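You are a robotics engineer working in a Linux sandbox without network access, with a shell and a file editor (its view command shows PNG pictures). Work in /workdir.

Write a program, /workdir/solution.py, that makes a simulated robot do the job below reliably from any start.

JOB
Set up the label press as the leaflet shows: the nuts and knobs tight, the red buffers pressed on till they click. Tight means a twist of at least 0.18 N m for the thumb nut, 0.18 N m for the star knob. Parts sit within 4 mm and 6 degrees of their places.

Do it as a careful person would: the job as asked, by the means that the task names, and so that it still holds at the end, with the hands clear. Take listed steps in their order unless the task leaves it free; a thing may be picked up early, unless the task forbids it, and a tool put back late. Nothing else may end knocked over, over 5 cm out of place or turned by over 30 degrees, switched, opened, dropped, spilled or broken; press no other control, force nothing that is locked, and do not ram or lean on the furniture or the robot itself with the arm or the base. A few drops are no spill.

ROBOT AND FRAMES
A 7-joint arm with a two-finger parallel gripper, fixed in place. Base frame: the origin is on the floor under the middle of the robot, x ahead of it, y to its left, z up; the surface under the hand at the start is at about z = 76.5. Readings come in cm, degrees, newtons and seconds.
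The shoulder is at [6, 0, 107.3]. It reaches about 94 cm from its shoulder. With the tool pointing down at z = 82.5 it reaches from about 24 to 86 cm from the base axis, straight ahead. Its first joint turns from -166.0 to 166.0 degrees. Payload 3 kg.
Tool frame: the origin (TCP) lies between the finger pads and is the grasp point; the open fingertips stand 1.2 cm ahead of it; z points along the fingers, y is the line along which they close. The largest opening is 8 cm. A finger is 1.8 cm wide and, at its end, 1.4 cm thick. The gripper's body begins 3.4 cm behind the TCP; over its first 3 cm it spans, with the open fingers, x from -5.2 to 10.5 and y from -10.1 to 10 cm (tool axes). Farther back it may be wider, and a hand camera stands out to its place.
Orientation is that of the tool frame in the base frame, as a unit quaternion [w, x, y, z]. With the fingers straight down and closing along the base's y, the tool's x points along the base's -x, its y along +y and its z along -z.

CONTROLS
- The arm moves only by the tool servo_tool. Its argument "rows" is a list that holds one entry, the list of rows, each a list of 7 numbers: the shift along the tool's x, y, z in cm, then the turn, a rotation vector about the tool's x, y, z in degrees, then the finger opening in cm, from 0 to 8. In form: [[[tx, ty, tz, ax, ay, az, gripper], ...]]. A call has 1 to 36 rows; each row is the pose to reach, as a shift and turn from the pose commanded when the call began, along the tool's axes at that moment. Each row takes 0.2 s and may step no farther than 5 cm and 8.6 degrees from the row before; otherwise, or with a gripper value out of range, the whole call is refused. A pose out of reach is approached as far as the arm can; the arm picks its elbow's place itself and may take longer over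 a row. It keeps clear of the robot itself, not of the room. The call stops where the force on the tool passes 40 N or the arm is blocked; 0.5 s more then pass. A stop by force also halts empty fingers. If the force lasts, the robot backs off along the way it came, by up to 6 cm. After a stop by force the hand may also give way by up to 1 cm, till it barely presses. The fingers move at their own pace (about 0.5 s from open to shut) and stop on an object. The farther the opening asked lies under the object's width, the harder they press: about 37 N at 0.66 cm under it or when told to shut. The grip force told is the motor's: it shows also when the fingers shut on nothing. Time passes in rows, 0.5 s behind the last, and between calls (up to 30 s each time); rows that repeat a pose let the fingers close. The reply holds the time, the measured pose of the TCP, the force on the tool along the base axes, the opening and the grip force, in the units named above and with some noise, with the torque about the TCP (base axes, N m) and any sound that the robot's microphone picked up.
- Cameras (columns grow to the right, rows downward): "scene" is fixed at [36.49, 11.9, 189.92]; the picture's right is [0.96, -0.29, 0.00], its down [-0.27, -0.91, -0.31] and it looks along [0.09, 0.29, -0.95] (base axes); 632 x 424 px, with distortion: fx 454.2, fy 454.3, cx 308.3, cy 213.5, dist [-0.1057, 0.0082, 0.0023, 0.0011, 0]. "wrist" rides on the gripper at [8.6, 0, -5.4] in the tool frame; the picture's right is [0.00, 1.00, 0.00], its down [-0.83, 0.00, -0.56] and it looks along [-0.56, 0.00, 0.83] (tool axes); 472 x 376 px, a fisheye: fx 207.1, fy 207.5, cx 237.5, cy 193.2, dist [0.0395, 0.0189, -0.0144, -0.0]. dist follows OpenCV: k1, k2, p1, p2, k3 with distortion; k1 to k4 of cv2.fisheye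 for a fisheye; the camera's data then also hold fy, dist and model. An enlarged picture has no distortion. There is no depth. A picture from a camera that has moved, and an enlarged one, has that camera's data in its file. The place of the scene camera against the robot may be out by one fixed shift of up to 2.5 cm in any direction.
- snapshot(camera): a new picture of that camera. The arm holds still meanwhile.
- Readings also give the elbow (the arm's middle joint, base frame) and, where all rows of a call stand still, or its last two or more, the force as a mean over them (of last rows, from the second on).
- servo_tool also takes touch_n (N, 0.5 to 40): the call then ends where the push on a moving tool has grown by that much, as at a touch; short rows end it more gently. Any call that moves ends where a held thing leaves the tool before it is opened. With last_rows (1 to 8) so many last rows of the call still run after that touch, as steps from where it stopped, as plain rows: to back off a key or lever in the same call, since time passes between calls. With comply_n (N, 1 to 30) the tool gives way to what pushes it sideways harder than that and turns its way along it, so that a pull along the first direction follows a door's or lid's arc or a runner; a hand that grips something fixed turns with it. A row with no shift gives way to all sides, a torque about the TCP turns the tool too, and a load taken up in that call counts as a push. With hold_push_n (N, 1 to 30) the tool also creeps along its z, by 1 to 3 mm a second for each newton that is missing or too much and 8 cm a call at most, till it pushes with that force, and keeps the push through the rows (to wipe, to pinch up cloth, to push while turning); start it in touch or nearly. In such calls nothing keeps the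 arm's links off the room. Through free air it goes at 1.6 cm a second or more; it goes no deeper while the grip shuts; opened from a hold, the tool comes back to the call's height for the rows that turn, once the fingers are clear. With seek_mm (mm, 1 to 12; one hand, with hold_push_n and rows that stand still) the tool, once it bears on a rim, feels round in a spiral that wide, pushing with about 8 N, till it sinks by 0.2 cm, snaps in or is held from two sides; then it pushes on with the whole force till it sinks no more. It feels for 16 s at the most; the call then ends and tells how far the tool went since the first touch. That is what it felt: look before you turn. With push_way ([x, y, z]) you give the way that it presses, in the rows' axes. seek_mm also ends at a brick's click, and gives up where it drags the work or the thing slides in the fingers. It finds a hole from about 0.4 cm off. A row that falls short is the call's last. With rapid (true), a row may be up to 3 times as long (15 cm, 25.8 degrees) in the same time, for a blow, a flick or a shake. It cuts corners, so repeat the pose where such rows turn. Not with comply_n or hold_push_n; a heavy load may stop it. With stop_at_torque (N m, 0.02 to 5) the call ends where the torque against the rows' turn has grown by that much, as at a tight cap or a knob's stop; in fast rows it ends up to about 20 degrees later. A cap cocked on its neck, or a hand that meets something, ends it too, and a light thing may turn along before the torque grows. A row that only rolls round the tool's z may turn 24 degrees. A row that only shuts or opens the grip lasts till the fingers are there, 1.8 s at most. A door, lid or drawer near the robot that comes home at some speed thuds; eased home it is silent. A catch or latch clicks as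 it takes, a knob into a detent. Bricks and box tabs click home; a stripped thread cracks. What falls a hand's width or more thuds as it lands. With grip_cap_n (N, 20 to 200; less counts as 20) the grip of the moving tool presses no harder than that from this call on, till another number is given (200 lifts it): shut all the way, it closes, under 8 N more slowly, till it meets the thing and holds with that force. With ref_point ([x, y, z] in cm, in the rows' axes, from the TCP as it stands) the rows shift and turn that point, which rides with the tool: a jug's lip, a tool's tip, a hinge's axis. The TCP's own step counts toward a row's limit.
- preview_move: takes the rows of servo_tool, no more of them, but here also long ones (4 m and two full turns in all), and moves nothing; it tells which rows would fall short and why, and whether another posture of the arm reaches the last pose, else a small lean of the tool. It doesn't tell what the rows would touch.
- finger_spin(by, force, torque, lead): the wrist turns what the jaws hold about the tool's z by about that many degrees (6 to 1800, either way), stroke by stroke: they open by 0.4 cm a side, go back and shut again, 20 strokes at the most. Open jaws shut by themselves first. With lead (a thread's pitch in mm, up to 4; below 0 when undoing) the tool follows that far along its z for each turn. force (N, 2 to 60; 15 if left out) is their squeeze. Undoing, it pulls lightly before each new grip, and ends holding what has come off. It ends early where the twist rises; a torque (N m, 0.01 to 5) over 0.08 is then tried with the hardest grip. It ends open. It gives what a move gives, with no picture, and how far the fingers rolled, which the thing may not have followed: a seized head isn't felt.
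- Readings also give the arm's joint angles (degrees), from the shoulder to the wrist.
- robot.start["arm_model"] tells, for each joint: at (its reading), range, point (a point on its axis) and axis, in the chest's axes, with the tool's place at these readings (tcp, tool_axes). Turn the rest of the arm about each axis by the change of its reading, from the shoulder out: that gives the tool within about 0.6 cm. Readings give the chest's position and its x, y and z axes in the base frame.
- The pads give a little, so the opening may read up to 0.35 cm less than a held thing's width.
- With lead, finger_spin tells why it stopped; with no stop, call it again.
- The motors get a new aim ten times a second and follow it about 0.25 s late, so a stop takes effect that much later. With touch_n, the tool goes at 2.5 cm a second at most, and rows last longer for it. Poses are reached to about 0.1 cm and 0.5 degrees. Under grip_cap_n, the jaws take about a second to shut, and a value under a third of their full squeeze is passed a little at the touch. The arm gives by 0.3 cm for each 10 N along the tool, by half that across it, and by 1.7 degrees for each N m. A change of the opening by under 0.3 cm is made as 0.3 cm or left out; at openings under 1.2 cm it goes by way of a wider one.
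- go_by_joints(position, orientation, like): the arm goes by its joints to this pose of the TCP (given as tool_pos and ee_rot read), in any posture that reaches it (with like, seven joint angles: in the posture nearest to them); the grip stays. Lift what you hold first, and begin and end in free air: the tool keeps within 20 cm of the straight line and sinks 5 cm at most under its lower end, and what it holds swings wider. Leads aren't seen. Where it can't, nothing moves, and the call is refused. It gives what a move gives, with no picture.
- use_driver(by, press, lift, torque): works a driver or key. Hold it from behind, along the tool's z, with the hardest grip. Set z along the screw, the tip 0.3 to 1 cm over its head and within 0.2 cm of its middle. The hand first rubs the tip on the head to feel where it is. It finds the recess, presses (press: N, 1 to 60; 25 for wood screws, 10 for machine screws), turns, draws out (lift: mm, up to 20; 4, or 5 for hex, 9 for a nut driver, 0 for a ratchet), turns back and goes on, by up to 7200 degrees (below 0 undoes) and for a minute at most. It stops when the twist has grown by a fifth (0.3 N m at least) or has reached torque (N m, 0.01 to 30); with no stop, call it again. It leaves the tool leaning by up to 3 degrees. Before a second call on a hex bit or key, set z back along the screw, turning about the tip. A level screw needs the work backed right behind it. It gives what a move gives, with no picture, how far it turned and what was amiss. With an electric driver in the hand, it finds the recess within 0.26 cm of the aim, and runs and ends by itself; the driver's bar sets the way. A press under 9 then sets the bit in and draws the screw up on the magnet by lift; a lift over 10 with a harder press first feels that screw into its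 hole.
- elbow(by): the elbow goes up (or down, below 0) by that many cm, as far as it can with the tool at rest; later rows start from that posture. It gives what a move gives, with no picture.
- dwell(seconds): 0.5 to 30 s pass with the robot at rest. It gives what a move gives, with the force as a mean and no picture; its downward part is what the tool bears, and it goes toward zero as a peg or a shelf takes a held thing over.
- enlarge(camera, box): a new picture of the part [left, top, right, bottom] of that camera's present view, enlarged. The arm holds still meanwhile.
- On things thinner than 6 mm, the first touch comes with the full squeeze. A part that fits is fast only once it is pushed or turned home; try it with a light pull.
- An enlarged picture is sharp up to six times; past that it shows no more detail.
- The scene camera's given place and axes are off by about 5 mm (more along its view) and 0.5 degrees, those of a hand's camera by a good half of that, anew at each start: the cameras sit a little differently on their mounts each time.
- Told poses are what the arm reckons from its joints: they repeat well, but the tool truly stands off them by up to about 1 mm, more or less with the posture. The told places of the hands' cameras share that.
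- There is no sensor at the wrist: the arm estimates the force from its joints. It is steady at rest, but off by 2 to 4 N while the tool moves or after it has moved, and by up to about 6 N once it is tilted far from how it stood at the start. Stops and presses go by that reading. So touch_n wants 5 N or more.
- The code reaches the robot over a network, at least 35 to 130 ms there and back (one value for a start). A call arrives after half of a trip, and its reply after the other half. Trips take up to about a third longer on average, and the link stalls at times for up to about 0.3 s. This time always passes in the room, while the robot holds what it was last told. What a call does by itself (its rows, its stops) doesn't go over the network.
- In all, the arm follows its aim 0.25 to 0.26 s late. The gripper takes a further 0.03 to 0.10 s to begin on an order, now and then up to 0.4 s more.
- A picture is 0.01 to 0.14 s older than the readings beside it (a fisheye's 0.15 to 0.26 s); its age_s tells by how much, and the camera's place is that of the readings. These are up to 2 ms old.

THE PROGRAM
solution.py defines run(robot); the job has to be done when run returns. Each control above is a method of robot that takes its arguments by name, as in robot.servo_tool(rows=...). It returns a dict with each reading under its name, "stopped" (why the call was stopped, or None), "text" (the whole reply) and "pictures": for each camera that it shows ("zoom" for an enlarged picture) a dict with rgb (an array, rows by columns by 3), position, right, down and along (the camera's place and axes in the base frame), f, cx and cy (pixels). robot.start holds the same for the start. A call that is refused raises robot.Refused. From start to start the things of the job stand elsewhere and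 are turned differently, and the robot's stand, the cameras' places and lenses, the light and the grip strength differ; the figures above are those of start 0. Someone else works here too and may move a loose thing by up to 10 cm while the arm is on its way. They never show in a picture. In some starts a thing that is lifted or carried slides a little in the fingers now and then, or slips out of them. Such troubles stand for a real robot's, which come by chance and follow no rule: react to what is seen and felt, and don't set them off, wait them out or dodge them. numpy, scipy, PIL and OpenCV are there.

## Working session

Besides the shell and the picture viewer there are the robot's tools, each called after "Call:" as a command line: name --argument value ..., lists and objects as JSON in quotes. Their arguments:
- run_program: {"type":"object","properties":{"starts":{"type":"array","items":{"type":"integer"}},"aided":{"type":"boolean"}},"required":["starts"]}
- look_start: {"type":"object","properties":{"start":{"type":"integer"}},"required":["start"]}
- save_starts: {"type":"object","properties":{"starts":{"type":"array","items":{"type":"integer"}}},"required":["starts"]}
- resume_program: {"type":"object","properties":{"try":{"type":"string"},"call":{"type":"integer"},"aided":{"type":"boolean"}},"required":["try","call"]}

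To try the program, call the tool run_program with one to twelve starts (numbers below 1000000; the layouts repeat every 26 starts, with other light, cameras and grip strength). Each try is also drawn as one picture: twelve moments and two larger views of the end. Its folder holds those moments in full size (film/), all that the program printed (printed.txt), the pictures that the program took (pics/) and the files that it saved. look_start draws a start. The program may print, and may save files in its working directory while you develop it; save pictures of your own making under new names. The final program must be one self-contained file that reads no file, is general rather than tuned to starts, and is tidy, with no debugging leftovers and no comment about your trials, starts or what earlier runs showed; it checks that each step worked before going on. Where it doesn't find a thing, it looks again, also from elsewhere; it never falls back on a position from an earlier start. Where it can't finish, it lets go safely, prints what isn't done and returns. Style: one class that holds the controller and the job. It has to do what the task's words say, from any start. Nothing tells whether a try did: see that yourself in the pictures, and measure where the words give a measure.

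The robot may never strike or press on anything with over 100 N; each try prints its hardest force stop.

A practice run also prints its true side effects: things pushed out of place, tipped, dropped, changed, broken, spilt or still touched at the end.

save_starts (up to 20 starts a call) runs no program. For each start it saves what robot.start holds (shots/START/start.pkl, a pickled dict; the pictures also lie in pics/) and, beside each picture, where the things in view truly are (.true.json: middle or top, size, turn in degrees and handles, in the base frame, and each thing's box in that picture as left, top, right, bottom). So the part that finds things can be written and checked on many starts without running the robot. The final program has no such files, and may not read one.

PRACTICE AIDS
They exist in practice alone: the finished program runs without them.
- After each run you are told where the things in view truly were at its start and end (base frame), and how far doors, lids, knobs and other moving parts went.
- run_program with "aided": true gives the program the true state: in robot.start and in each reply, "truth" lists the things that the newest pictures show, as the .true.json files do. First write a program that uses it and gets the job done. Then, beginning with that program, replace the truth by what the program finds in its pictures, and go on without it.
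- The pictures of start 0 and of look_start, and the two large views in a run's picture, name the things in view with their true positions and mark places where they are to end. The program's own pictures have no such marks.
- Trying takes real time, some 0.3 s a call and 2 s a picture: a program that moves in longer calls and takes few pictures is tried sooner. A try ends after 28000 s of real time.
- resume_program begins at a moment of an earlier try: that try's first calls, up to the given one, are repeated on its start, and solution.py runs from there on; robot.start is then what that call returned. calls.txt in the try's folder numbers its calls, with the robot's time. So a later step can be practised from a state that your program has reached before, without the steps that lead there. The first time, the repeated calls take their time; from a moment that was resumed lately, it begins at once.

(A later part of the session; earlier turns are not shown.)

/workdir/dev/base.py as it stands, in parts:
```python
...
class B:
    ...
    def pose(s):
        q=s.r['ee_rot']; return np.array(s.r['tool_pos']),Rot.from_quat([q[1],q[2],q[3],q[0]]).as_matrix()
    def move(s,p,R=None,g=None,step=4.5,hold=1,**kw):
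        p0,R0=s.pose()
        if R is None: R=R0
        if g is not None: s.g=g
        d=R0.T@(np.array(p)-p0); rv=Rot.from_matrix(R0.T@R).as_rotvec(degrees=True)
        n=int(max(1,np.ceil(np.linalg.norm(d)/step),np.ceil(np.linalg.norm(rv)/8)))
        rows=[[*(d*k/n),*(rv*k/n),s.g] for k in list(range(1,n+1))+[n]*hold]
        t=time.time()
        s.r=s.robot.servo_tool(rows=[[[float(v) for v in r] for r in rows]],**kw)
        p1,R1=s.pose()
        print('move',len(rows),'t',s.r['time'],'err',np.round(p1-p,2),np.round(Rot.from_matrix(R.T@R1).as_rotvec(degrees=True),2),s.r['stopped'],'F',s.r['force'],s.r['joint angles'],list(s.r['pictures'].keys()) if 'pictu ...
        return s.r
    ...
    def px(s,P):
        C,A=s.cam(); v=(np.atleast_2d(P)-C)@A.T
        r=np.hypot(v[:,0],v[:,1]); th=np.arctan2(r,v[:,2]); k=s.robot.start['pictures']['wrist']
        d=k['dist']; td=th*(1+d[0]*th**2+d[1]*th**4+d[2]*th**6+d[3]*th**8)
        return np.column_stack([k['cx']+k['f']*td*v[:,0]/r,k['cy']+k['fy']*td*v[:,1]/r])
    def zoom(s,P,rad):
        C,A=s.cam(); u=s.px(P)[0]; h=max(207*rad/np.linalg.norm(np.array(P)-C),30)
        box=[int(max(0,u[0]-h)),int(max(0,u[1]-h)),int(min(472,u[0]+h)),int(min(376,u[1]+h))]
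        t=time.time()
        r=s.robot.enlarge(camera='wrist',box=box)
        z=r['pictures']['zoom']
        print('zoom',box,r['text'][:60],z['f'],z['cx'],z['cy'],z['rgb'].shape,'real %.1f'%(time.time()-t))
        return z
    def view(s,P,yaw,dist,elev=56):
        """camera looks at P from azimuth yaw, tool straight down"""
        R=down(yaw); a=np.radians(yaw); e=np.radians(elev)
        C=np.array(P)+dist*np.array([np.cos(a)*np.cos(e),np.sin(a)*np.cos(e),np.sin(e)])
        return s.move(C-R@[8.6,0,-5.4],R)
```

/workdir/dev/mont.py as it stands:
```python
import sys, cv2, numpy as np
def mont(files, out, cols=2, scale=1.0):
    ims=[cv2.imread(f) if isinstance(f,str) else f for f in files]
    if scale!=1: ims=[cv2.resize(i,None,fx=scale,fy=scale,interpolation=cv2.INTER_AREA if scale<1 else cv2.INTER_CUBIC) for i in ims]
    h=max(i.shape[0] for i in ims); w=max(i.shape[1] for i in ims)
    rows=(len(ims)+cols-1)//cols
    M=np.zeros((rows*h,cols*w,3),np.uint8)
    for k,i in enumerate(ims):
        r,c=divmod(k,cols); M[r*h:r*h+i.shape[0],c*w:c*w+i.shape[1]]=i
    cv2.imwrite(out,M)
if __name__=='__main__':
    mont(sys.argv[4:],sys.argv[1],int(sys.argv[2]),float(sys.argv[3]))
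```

```bash
cd /workdir && head -60 runs/004_start0/printed.txt; ls runs/004_start0/pics | grep png | tr '\n' ' '; python3 dev/mont.py dev/m1.png 3 1 runs/004_start0/pics/00[1-6]*.png
```

```text
move 7 t 2.0 err [ 0.05 -0.    0.02] [ 0.06  0.15 -0.03] None F [-0.8, -0.8, -1.2] [53.5, 3.6, -3.4, 121.9, 0.2, 54.6, 5.1] [] real 1.6
time: 2.0
tool_pos: [41.27, 42.22, 102.03]
ee_rot: [-0.001, -0.383, 0.924, -0.001]
force: [-0.8, -0.8, -1.2]
torque: [0.07, 0.2, -0.09]
width: 8.02
grip_force: 0.1
joint angles: [53.5, 3.6, -3.4, 121.9, 0.2, 54.6, 5.1]
elbow: [12.4, 7.9, 138.3]
joints allow a turn about the tool's z of: [110.0, -210.0]
chest position: [-0.0, -0.01, 107.3]
chest axes: [[1.0, 0.0, 0.0], [0.0, 1.0, 0.0], [0.0, 0.0, 1.0]]
snap 0.9794220924377441
zoom [121, 7, 354, 239] 1.34 times; it has an f, cx and cy of its own 276.8 235.8 389.9 (472, 472, 3) real 1.1
zoom [248, 30, 363, 144] 2.60 times; it has an f, cx and cy of its own 538.7 -9.9 601.8 (472, 472, 3) real 0.8
zoom [244, 107, 349, 212] 3.85 times; it has an f, cx and cy of its own 797.9 -25.3 387.9 (472, 472, 3) real 0.9
zoom [112, 29, 227, 144] 2.57 times; it has an f, cx and cy of its own 532.1 479.4 600.2 (472, 472, 3) real 0.8
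zoom [126, 107, 231, 212] 3.85 times; it has an f, cx and cy of its own 797.9 497.0 387.9 (472, 472, 3) real 1.0
move 7 t 5.1 err [-0.02  0.03 -0.01] [-0.23 -0.11  0.23] None F [-0.5, 0.3, -0.4] [56.3, 1.0, -0.5, 133.5, 0.0, 45.3, 56.0] [] real 1.5
time: 5.1
tool_pos: [34.58, 42.03, 97.07]
ee_rot: [0.001, 0.002, 1.0, 0.002]
force: [-0.5, 0.3, -0.4]
torque: [-0.19, 0.09, 0.31]
width: 8.02
grip_force: 0.1
joint angles: [56.3, 1.0, -0.5, 133.5, 0.0, 45.3, 56.0]
elbow: [10.91, 7.31, 138.81]
joints allow a turn about the tool's z of: [60.0, -260.0]
chest position: [-0.0, -0.01, 107.3]
chest axes: [[1.0, 0.0, 0.0], [0.0, 1.0, 0.0], [0.0, 0.0, 1.0]]
snap 1.4259705543518066
zoom [112, 53, 361, 302] 1.43 times; it has an f, cx and cy of its own 297.0 238.3 272.7 (472, 472, 3) real 0.9
zoom [188, 28, 330, 169] 2.42 times; it has an f, cx and cy of its own 501.5 162.2 530.7 (472, 472, 3) real 0.9
zoom [254, 100, 375, 221] 3.08 times; it has an f, cx and cy of its own 638.4 -51.5 363.4 (472, 472, 3) real 0.7
zoom [110, 138, 221, 249] 3.62 times; it has an f, cx and cy of its own 748.9 531.6 234.7 (472, 472, 3) real 0.8
zoom [171, 182, 271, 283] 4.31 times; it has an f, cx and cy of its own 892.3 315.3 49.8 (472, 472, 3) real 0.8
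move 7 t 8.0 err [0.01 0.02 0.02] [-0.15 -0.06  0.03] None F [-0.2, -1.2, -1.2] [57.7, 8.3, -0.9, 123.7, 0.0, 47.8, 101.8] [] real 1.5
time: 8.0
tool_pos: [36.48, 46.55, 97.1]
ee_rot: [0.001, 0.383, 0.924, 0.001]
force: [-0.2, -1.2, -1.2]
torque: [-0.05, 0.0, -0.04]
width: 8.02
grip_force: 0.0
joint angles: [57.7, 8.3, -0.9, 123.7, 0.0, 47.8, 101.8]
elbow: [12.89, 10.68, 137.4]
joints allow a turn about the tool's z of: [20.0, -310.0]
chest position: [-0.0, 0.0, 107.3]
chest axes: [[1.0, 0.0, 0.0], [0.0, 1.0, -0.0001], [0.0, 0.0001, 1.0]]
snap 0.9477009773254395
zoom [112, 53, 361, 301] 1.43 times; it has an f, cx and cy of its own 297.0 238.3 273.8 (472, 472, 3) real 1.0
zoom [120, 41, 258, 178] 2.50 times; it has an f, cx and cy of its own 517.2 402.7 510.0 (472, 472, 3) real 0.9
zoom [215, 41, 352, 178] 2.52 times; it has an f, cx and cy of its own 521.0 77.2 510.3 (472, 472, 3) real 0.9
zoom [151, 176, 254, 278] 4.16 times; it has an f, cx and cy of its own 861.3 399.5 78.0 (472, 472, 3) real 0.9
zoom [220, 176, 322, 278] 4.21 times; it has an f, cx and cy of its own 871.7 77.7 76.7 (472, 472, 3) real 0.8
move 18 t 13.2 err [ 0.04 -0.01 -0.01] [ 0.16 -0.   -0.16] None F [-0.2, 0.8, -0.9] [44.6, -0.4, 0.8, 135.1, -0.1, 45.2, -44.6] [] real 3.6
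time: 13.2
tool_pos: [41.04, 35.59, 97.07]
000_scene.png 000_wrist.png 002_wrist.png 003_zoom.png 004_zoom.png 005_zoom.png 006_zoom.png 007_zoom.png 010_wrist.png 011_zoom.png 012_zoom.png 013_zoom.png 014_zoom.png 015_zoom.png 017_wrist.png 018_zoom.png 019_zoom.png 020_zoom.png 021_zoom.png 022_zoom.png 025_wrist.png 026_zoom.png 027_zoom.png 028_zoom.png 029_zoom.png 030_zoom.png 
```

View /workdir/dev/m1.png

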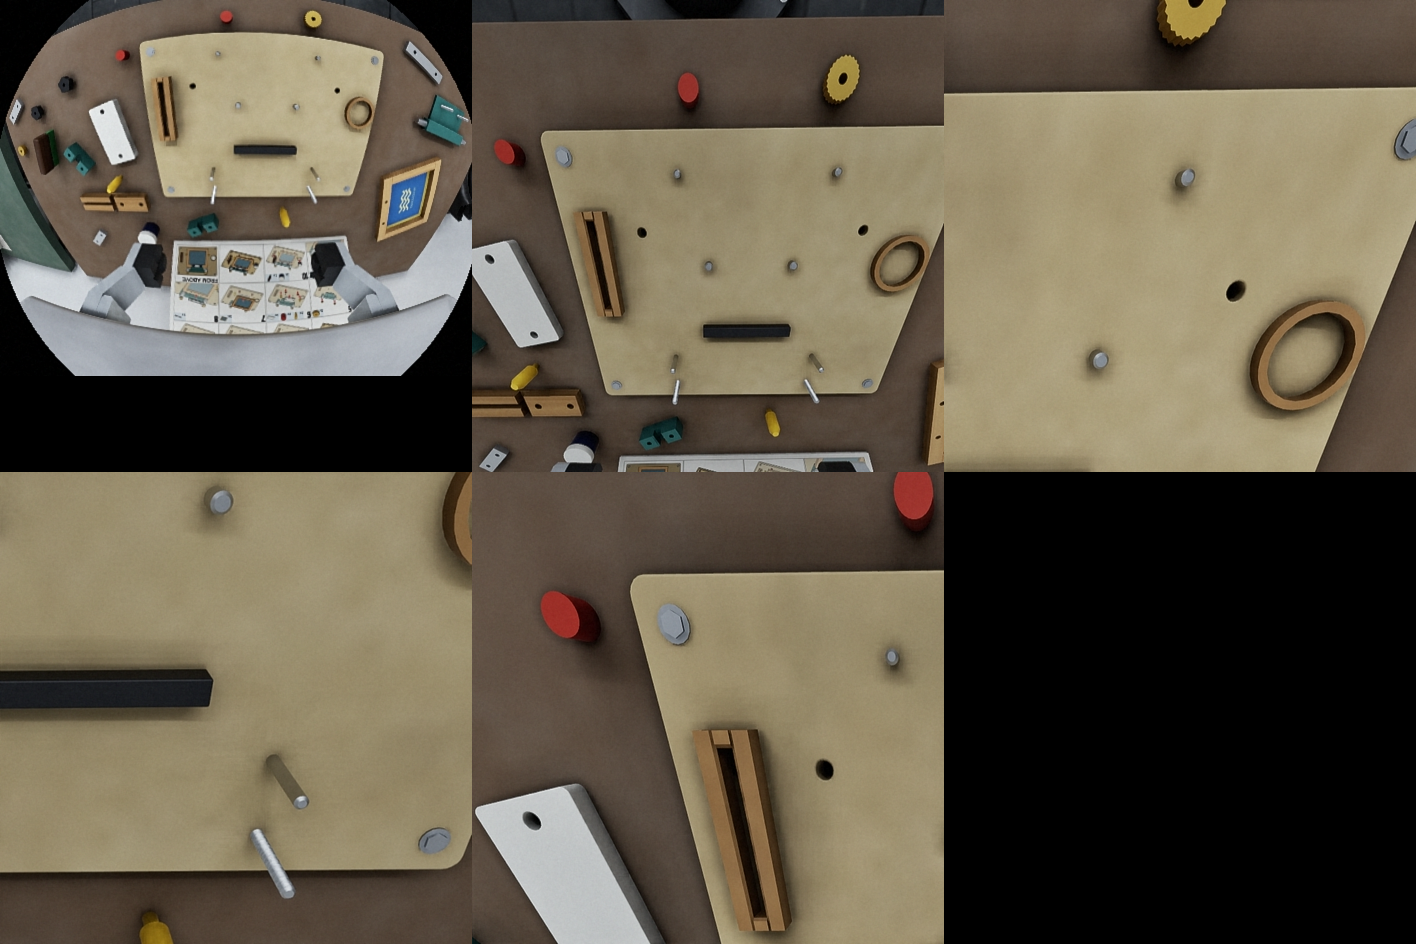

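```bash
cd /workdir && cat > dev/e2.py <<'EOF'
def run(robot):
    b=B(robot)
    log=[]
    def z(name,P,rad):
        im=b.zoom(np.array(P),rad); log.append((name,b.r['tool_pos'],b.r['ee_rot'],dict(im)))
    c=np.array([41,42,76.5]); u=np.array([0.707,-0.707,0]);v=np.array([0.707,0.707,0])
    def bp(a,d,h=0): return c+a*u+d*v+[0,0,h]
    feats={'studL':bp(-8.5,9,2.5),'studR':bp(8.5,9,2.5),'pinL':bp(-4.2,0),'pinR':bp(4.2,0),'bufL':bp(-6.5,-8),'bufR':bp(6.5,-8),'holeL':bp(-10.5,-3),'holeR':bp(10.5,-3),'ring':bp(-15,0),'slot':bp(15,0),'bar':bp(0,5)}
    for yaw,dist,el,P in ((225,24,40,bp(-8,4)),(225,24,40,bp(8,4)),(160,24,40,bp(0,4)),(290,24,40,bp(0,4)),(225,17,80,bp(-9,0)),(225,17,80,bp(9,0)),(315,17,80,bp(0,-4)),(135,17,80,bp(0,-4))):
        b.view(P,yaw,dist,el)
        z('board',P,14)
        for k,F in feats.items():
            q=b.px(F)[0]
            if 70<q[0]<400 and 35<q[1]<270: z(k,F,5 if k in('slot','bar','studL','studR','ring') else 3)
    parts={'block':([66.7,23.2,76],4.5),'strap':([69.8,1.9,75],4.5),'peg':([64.8,32.5,77.2],3.5),'platen':([57.2,26.9,75.3],7),'squeegee':([70.1,15.9,77.2],5.5),'pot':([72.2,44.7,76.6],4),'nut':([77.6,7,75.2],2.5),'buffer':([45.1,21.1,75.4],2),
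      'knob':([55.3,14.6,75.3],3),'stand':([72,30.5,75.5],11),'clamp':([7.3,55.9,75],7),'arm':([6.4,70.4,76.4],12),'screen':([23.5,83.1,75.3],14)}
    for k,(P,rad) in parts.items():
        az=np.degrees(np.arctan2(P[1],P[0]))+180
        for yaw,dist,el in ((az,17+rad*0.5,85),(az+50,20+rad*0.5,50),(az-30,27,32)):
            b.view(P,yaw,dist,el)
            z(k,P,rad)
    pickle.dump(log,open('log.pkl','wb'))
EOF
cat dev/base.py dev/e2.py > solution.py
```

```text
(no output)
```

Call:
run_program --starts '[0]'

```text
start 0: the program crashed; ended at 66 s after 138 calls; force stops 0; side effects: none; picture: runs/005_start0/film.png
truly, at the start (base frame, cm): bearing block middle [61.4, 51.8, 76.0], turned 68.0 degrees; bearing strap middle [69.8, 1.9, 75.0], turned -103.0 degrees; guide peg middle [64.8, 32.5, 77.2], turned -33.0 degrees; bearing block middle [66.7, 23.2, 76.0], turned -10.0 degrees; bearing strap middle [86.8, 35.6, 75.0], turned 89.0 degrees; guide peg middle [47.4, 61.1, 77.2], turned -95.0 degrees; hinge arm middle [6.4, 70.4, 76.4], turned -52.0 degrees; label platen middle [57.2, 26.9, 75.3], turned 56.0 degrees; label screen middle [23.5, 83.1, 75.3], turned -115.0 degrees; screen clamp middle [7.3, 55.9, 75.0], turned -66.0 degrees; label squeegee middle [70.1, 15.9, 77.2], turned -149.0 degrees; sealed ink pot middle [72.2, 44.7, 76.6], turned 18.0 degrees; thumb nut middle [22.1, 38.2, 75.2], turned 50.0 degrees; rubber buffer middle [31.0, 29.9, 75.4], turned 84.0 degrees; thumb nut middle [77.6, 7.0, 75.2], turned -170.0 degrees; rubber buffer middle [45.1, 21.1, 75.4], turned 155.0 degrees
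truly, at the end (base frame, cm): bearing block middle [61.4, 51.8, 76.0], turned 68.0 degrees; bearing strap middle [69.8, 1.9, 75.0], turned -103.0 degrees; guide peg middle [64.8, 32.5, 77.2], turned -33.0 degrees; bearing block middle [66.7, 23.2, 76.0], turned -10.0 degrees; bearing strap middle [86.8, 35.6, 75.0], turned 89.0 degrees; guide peg middle [47.4, 61.1, 77.2], turned -95.0 degrees; hinge arm middle [6.4, 70.4, 76.4], turned -52.0 degrees; label platen middle [57.2, 26.9, 75.3], turned 56.0 degrees; label screen middle [23.5, 83.1, 75.3], turned -115.0 degrees; screen clamp middle [7.3, 55.9, 75.0], turned -66.0 degrees; label squeegee middle [70.1, 15.9, 77.2], turned -149.0 degrees; sealed ink pot middle [72.2, 44.7, 76.6], turned 18.0 degrees; thumb nut middle [22.1, 38.2, 75.2], turned 50.0 degrees; rubber buffer middle [31.0, 29.9, 75.4], turned 84.0 degrees; thumb nut middle [77.6, 7.0, 75.2], turned -170.0 degrees; rubber buffer middle [45.1, 21.1, 75.4], turned 155.0 degrees
1.3
move 11 t 59.9 err [-19.7   18.55  -0.49] [ 0.11 -0.85 73.1 ] None F [-0.9, 0.7, -1.3] [-37.2, 87.4, 90.9, 129.9, -88.1, 89.4, -208.9] [] real 1.0
zoom [208, 260, 268, 320] 6.34 times; it has an f, cx and cy of its own 1314.0 231.9 -436.2 (472, 472, 3) real 0.8
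move 17 t 60.8 err [-10.72  25.05   1.47] [  0.53  -0.83 123.1 ] None F [-1.0, 0.7, -1.2] [-37.2, 87.4, 90.9, 129.9, -88.1, 89.4, -208.9] [] real 1.1
zoom [208, 260, 268, 320] 6.34 times; it has an f, cx and cy of its own 1314.0 231.9 -436.2 (472, 472, 3) real 0.9
move 7 t 61.8 err [ 0.86 16.58  3.63] [-0.11 -0.81 43.1 ] None F [-0.9, 0.7, -1.2] [-37.2, 87.4, 90.9, 129.9, -88.1, 89.4, -208.9] [] real 1.0
zoom [208, 260, 268, 320] 6.34 times; it has an f, cx and cy of its own 1314.0 231.9 -436.2 (472, 472, 3) real 0.9
move 12 t 63.0 err [-35.82   1.88  -4.67] [ 0.17 -0.86 81.27] None F [0.6, 0.0, -0.5] [-36.5, 98.7, 94.5, 129.9, -94.6, 99.4, -209.0] [] real 0.9
zoom [311, 210, 424, 323] 2.16 times; it has an f, cx and cy of its own 448.1 -165.7 -4.4 (472, 472, 3) real 0.8
move 18 t 64.0 err [-27.42  11.93  -1.79] [  0.6   -0.81 131.27] None F [0.4, -0.1, -0.7] [-36.5, 98.7, 94.5, 129.9, -94.6, 99.4, -209.0] [] real 1.1
zoom [311, 210, 424, 323] 2.16 times; it has an f, cx and cy of its own 448.1 -165.7 -4.4 (472, 472, 3) real 1.3
move 8 t 64.9 err [-15.52   2.73   3.43] [-5.000e-02 -8.300e-01  5.127e+01] None F [0.4, 0.0, -0.6] [-36.5, 98.7, 94.5, 129.9, -94.6, 99.4, -209.0] [] real 0.8
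zoom [311, 210, 424, 323] 2.16 times; it has an f, cx and cy of its own 448.1 -165.7 -4.4 (472, 472, 3) real 0.9
move 19 t 66.1 err [ 34.08 -27.64  -2.13] [  1.2   -1.14 140.86] None F [0.1, 0.6, -1.0] [-36.7, 91.5, 92.3, 129.9, -90.6, 93.4, -208.6] [] real 0.9
Traceback (most recent call last):
  File "solution.py", line 68, in run
    z(k,P,rad)
    ~^^^^^^^^^
  File "solution.py", line 52, in z
    im=b.zoom(np.array(P),rad); log.append((name,b.r['tool_pos'],b.r['ee_rot'],dict(im)))
  File "solution.py", line 39, in zoom
    r=s.robot.enlarge(camera='wrist',box=box)
Refused: -51 is not a number from 0 to 376
```

```bash
cd /workdir && python3 - <<'EOF'
s=open('dev/base.py').read()
old=s[s.index("    def move("):s.index("        t=time.time()\n        s.r=s.robot.servo_tool")]
new='''    def rel(s,p,R):
        az=np.degrees(np.arctan2(p[1],p[0]-6)); yaw=np.degrees(np.arctan2(R[0,1],-R[1,1]))
        yaw=np.degrees(np.arctan2(R[1,1],R[0,1]))+90
        return (yaw-az-180+135)%360-135, az
    def move(s,p,R=None,g=None,step=4.5,hold=1,**kw):
        p0,R0=s.pose(); p=np.array(p,float)
        if R is None: R=R0
        if g is not None: s.g=g
        r0,a0=s.rel(p0,R0); r1,a1=s.rel(p,R)
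        dy=(r1+a1)-(r0+a0)
        Rz=lambda a: Rot.from_euler('z',a,degrees=True).as_matrix()
        rv=Rot.from_matrix((Rz(dy)@R0).T@R).as_rotvec(degrees=True)
        d=p-p0
        n=int(max(1,np.ceil(np.linalg.norm(d)/step),np.ceil((abs(dy)+np.linalg.norm(rv))/8)))
        if n+hold>36:
            s.move(p0+d/2,Rz(dy/2)@R0@Rot.from_rotvec(rv/2,degrees=True).as_matrix(),hold=0)
            return s.move(p,R,g,step,hold,**kw)
        rows=[]
        for k in list(range(1,n+1))+[n]*hold:
            Rk=Rz(dy*k/n)@R0@Rot.from_rotvec(rv*k/n,degrees=True).as_matrix()
            rows.append([*(R0.T@d*k/n),*Rot.from_matrix(R0.T@Rk).as_rotvec(degrees=True),s.g])
'''
s=s.replace(old,new)
open('dev/base.py','w').write(s)
EOF
cat dev/base.py dev/e2.py > solution.py; grep -n "move" runs/005_start0/printed.txt | head -12
```

```text
1:move 7 t 2.0 err [0.02 0.03 0.04] [0.06 0.15 0.08] None F [-0.1, -0.9, -1.4] [56.4, 13.0, 3.4, 136.7, -1.7, 30.5, 16.2] [] real 2.9
11:move 5 t 5.1 err [-0.   -0.05 -0.05] [-0.04  0.11 -0.13] None F [-1.7, 0.9, -1.2] [43.2, 10.9, -1.8, 140.0, 0.8, 29.2, -4.3] [] real 1.3
20:move 10 t 8.9 err [0.04 0.06 0.03] [-0.04 -0.23  0.04] None F [0.0, 0.5, -0.4] [67.0, 20.3, -7.6, 125.1, 4.4, 34.6, 76.3] [] real 1.7
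30:move 18 t 14.5 err [-0.03  0.03 -0.03] [0.16 0.03 0.05] None F [-0.9, 0.2, -1.6] [32.7, 18.3, 7.9, 128.6, -4.7, 33.2, -65.9] [] real 3.1
40:move 10 t 18.4 err [-0.01  0.02  0.01] [-0.09  0.21  0.08] None F [0.5, -0.2, -1.5] [56.1, 26.3, 2.1, 112.3, -1.1, 41.5, 13.9] [] real 1.9
49:move 6 t 21.4 err [ 0.05 -0.02  0.01] [-0.19  0.17 -0.03] None F [0.9, 0.8, -0.9] [41.8, 24.3, -0.8, 115.7, 0.8, 40.2, -4.5] [] real 1.3
58:move 13 t 26.0 err [ 0.   -0.05 -0.06] [ 0.36 -0.03 -0.23] None F [-0.1, 0.8, -1.9] [40.2, 13.2, 16.2, 134.8, -6.8, 32.3, -73.5] [] real 2.7
67:move 24 t 32.5 err [-0.52  0.58  0.02] [-0.02  0.26 13.67] None F [0.5, -0.2, -2.3] [-36.0, 76.2, 87.3, 129.9, -80.9, 79.0, -208.6] [] real 3.5
77:move 11 t 35.0 err [-31.36  10.2   -1.92] [-0.16  0.22 76.92] None F [-0.1, 0.9, -1.1] [-36.0, 92.5, 92.4, 129.4, -90.3, 93.3, -209.0] [] real 0.7
79:move 17 t 36.0 err [-22.79  17.8    0.22] [ -0.28   0.15 126.92] None F [-0.2, 0.9, -1.2] [-36.0, 92.5, 92.5, 129.4, -90.3, 93.3, -209.0] [] real 0.8
81:move 7 t 37.0 err [-10.78   9.79   2.95] [-0.1   0.25 46.92] None F [0.0, 0.9, -1.2] [-36.0, 92.5, 92.5, 129.4, -90.3, 93.3, -209.0] [] real 0.9
83:move 12 t 38.0 err [-34.84  33.58  -0.92] [-0.12  0.24 59.3 ] None F [0.0, 0.8, -1.1] [-36.0, 92.5, 92.5, 129.4, -90.3, 93.3, -209.0] [] real 0.7
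```

Call:
run_program --starts '[0]'

```text
start 0: the program ran to its end; ended at 142 s after 153 calls; force stops 0; side effects: none; picture: runs/006_start0/film.png
truly, at the start (base frame, cm): bearing block middle [61.4, 51.8, 76.0], turned 68.0 degrees; bearing strap middle [69.8, 1.9, 75.0], turned -103.0 degrees; guide peg middle [64.8, 32.5, 77.2], turned -33.0 degrees; bearing block middle [66.7, 23.2, 76.0], turned -10.0 degrees; bearing strap middle [86.8, 35.6, 75.0], turned 89.0 degrees; guide peg middle [47.4, 61.1, 77.2], turned -95.0 degrees; hinge arm middle [6.4, 70.4, 76.4], turned -52.0 degrees; label platen middle [57.2, 26.9, 75.3], turned 56.0 degrees; label screen middle [23.5, 83.1, 75.3], turned -115.0 degrees; screen clamp middle [7.3, 55.9, 75.0], turned -66.0 degrees; label squeegee middle [70.1, 15.9, 77.2], turned -149.0 degrees; sealed ink pot middle [72.2, 44.7, 76.6], turned 18.0 degrees; thumb nut middle [22.1, 38.2, 75.2], turned 50.0 degrees; rubber buffer middle [31.0, 29.9, 75.4], turned 84.0 degrees; thumb nut middle [77.6, 7.0, 75.2], turned -170.0 degrees; rubber buffer middle [45.1, 21.1, 75.4], turned 155.0 degrees
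truly, at the end (base frame, cm): bearing block middle [61.4, 51.8, 76.0], turned 68.0 degrees; bearing strap middle [69.8, 1.9, 75.0], turned -103.0 degrees; guide peg middle [64.8, 32.5, 77.2], turned -33.0 degrees; bearing block middle [66.7, 23.2, 76.0], turned -10.0 degrees; bearing strap middle [86.8, 35.6, 75.0], turned 89.0 degrees; guide peg middle [47.4, 61.1, 77.2], turned -95.0 degrees; hinge arm middle [6.4, 70.4, 76.4], turned -52.0 degrees; label platen middle [57.2, 26.9, 75.3], turned 56.0 degrees; label screen middle [23.5, 83.1, 75.3], turned -115.0 degrees; screen clamp middle [7.3, 55.9, 75.0], turned -66.0 degrees; label squeegee middle [70.1, 15.9, 77.2], turned -149.0 degrees; sealed ink pot middle [72.2, 44.7, 76.6], turned 18.0 degrees; thumb nut middle [22.1, 38.2, 75.2], turned 50.0 degrees; rubber buffer middle [31.0, 29.9, 75.4], turned 84.0 degrees; thumb nut middle [77.6, 7.0, 75.2], turned -170.0 degrees; rubber buffer middle [45.1, 21.1, 75.4], turned 155.0 degrees
 [0.03 0.04 0.04] [0.  0.  0.3] None F [0.0, 0.2, -0.6] [24.5, 29.4, 7.5, 113.8, -6.2, 37.2, 43.3] [] real 2.2
zoom [153, 195, 322, 363] 2.10 times; it has an f, cx and cy of its own 434.4 235.8 -2.7 (472, 472, 3) real 1.3
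move 14 t 120.2 err [-0.17 -0.21  0.07] [ 0.01  0.16 -0.15] None F [-0.2, -0.7, -0.2] [56.4, 30.0, 34.3, 109.4, -22.4, 47.6, 19.9] [] real 2.9
zoom [165, 18, 306, 159] 2.38 times; it has an f, cx and cy of its own 492.8 242.7 553.7 (472, 472, 3) real 0.8
move 8 t 122.5 err [ 0.02 -0.07 -0.05] [ 0.01 -0.26 -0.41] None F [0.5, 1.1, 0.0] [33.8, 19.7, 48.2, 133.9, -25.4, 35.2, -31.5] [] real 1.9
zoom [175, 152, 298, 276] 3.56 times; it has an f, cx and cy of its own 737.0 240.0 153.3 (472, 472, 3) real 0.9
move 12 t 125.7 err [ 0.02  0.18 -0.01] [-0.   -0.26  0.25] None F [0.3, -1.4, -0.8] [60.6, 13.7, 35.6, 145.8, -20.2, 24.1, 61.7] [] real 3.7
zoom [183, 224, 291, 332] 3.57 times; it has an f, cx and cy of its own 738.4 238.1 -110.6 (472, 472, 3) real 0.9
move 9 t 128.3 err [ 0.03 -0.03 -0.15] [0.01 0.16 0.07] None F [0.0, -1.2, -1.3] [71.0, 54.6, 31.7, 60.8, -26.9, 71.4, 15.3] [] real 2.8
zoom [129, 0, 346, 195] 1.42 times; it has an f, cx and cy of its own 294.3 235.8 444.2 (472, 472, 3) real 0.9
move 8 t 130.7 err [ 0.   -0.   -0.01] [-0.11  0.04 -0.02] None F [-1.4, -1.0, 1.3] [45.4, 37.5, 44.8, 102.5, -32.1, 53.6, -30.7] [] real 2.6
zoom [141, 118, 332, 309] 2.09 times; it has an f, cx and cy of its own 433.0 238.6 180.2 (472, 472, 3) real 1.2
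move 12 t 133.9 err [0.03 0.01 0.08] [-0.2  -0.11 -0.22] None F [1.1, 0.1, -0.3] [67.2, 29.7, 30.8, 117.5, -23.9, 38.6, 58.5] [] real 3.6
zoom [145, 187, 328, 370] 1.87 times; it has an f, cx and cy of its own 386.9 238.8 14.0 (472, 472, 3) real 1.0
move 11 t 136.5 err [-8.26 -9.49 -2.56] [ 0.14 -0.18  6.07] None F [-1.1, -1.4, -1.9] [76.9, 74.3, 22.2, 23.7, -21.7, 83.5, 17.5] [] real 3.0
zoom [87, 77, 310, 300] 1.60 times; it has an f, cx and cy of its own 332.2 330.2 248.2 (472, 472, 3) real 0.9
move 9 t 139.1 err [-0.08  0.02 -0.08] [-0.15 -0.05  0.  ] None F [-1.7, 0.9, -2.0] [60.8, 62.0, 26.5, 49.8, -24.2, 72.5, -42.6] [] real 2.9
zoom [128, 106, 344, 321] 1.76 times; it has an f, cx and cy of its own 365.5 239.8 184.8 (472, 472, 3) real 1.1
move 12 t 142.2 err [-0.   -0.04 -0.02] [ 0.19 -0.17  0.16] None F [0.6, -1.0, -1.1] [73.3, 50.1, 14.8, 78.5, -14.4, 53.4, 47.6] [] real 2.2
zoom [131, 172, 345, 376] 1.51 times; it has an f, cx and cy of its own 313.0 234.5 51.9 (472, 472, 3) real 0.8
```

```bash
cd /workdir; ls runs/006_start0; cat > dev/show.py <<'EOF'
import pickle,sys,cv2,numpy as np
sys.path.insert(0,'dev')
from mont import mont
log=pickle.load(open(sys.argv[1],'rb'))
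if len(sys.argv)==2:
    print([(i,l[0]) for i,l in enumerate(log)])
else:
    ims=[]
    for i in map(int,sys.argv[2:]):
        im=np.ascontiguousarray(log[i][3]['rgb'][:,:,::-1]); cv2.putText(im,f'{i} {log[i][0]}',(3,14),0,0.5,(255,255,0),1); ims.append(im)
    mont(ims,'dev/m1.png',3)
EOF
python3 dev/show.py runs/006_start0/log.pkl
```

```text
calls.txt
film
film.png
log.pkl
pics
printed.txt
solution.py
[(0, 'board'), (1, 'pinL'), (2, 'pinR'), (3, 'bufL'), (4, 'bufR'), (5, 'holeL'), (6, 'holeR'), (7, 'ring'), (8, 'bar'), (9, 'board'), (10, 'pinL'), (11, 'pinR'), (12, 'bufL'), (13, 'bufR'), (14, 'holeR'), (15, 'slot'), (16, 'bar'), (17, 'board'), (18, 'studL'), (19, 'pinL'), (20, 'pinR'), (21, 'bufL'), (22, 'bufR'), (23, 'holeL'), (24, 'ring'), (25, 'bar'), (26, 'board'), (27, 'studR'), (28, 'pinL'), (29, 'pinR'), (30, 'bufL'), (31, 'bufR'), (32, 'holeR'), (33, 'slot'), (34, 'bar'), (35, 'board'), (36, 'studL'), (37, 'studR'), (38, 'pinL'), (39, 'pinR'), (40, 'holeL'), (41, 'ring'), (42, 'bar'), (43, 'board'), (44, 'studL'), (45, 'studR'), (46, 'pinL'), (47, 'pinR'), (48, 'holeR'), (49, 'slot'), (50, 'bar'), (51, 'board'), (52, 'studL'), (53, 'pinL'), (54, 'pinR'), (55, 'bufL'), (56, 'holeL'), (57, 'ring'), (58, 'bar'), (59, 'board'), (60, 'studR'), (61, 'pinL'), (62, 'pinR'), (63, 'bufR'), (64, 'holeR'), (65, 'slot'), (66, 'bar'), (67, 'block'), (68, 'block'), (69, 'block'), (70, 'strap'), (71, 'strap'), (72, 'strap'), (73, 'peg'), (74, 'peg'), (75, 'peg'), (76, 'platen'), (77, 'platen'), (78, 'platen'), (79, 'squeegee'), (80, 'squeegee'), (81, 'squeegee'), (82, 'pot'), (83, 'pot'), (84, 'pot'), (85, 'nut'), (86, 'nut'), (87, 'nut'), (88, 'buffer'), (89, 'buffer'), (90, 'buffer'), (91, 'knob'), (92, 'knob'), (93, 'knob'), (94, 'stand'), (95, 'stand'), (96, 'stand'),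 (97, 'clamp'), (98, 'clamp'), (99, 'clamp'), (100, 'arm'), (101, 'arm'), (102, 'arm'), (103, 'screen'), (104, 'screen'), (105, 'screen')]
```

```bash
cd /workdir && python3 dev/show.py runs/006_start0/log.pkl 67 68 69 70 71 72 73 74 75; cp dev/m1.png dev/m2.png;  python3 dev/show.py runs/006_start0/log.pkl 76 77 78 79 80 81 82 83 84; cp dev/m1.png dev/m3.png; python3 dev/show.py runs/006_start0/log.pkl 85 86 87 88 89 90 91 92 93; cp dev/m1.png dev/m4.png; python3 dev/show.py runs/006_start0/log.pkl 97 98 99 100 101 102 103 104 105
```

```text
(no output)
```

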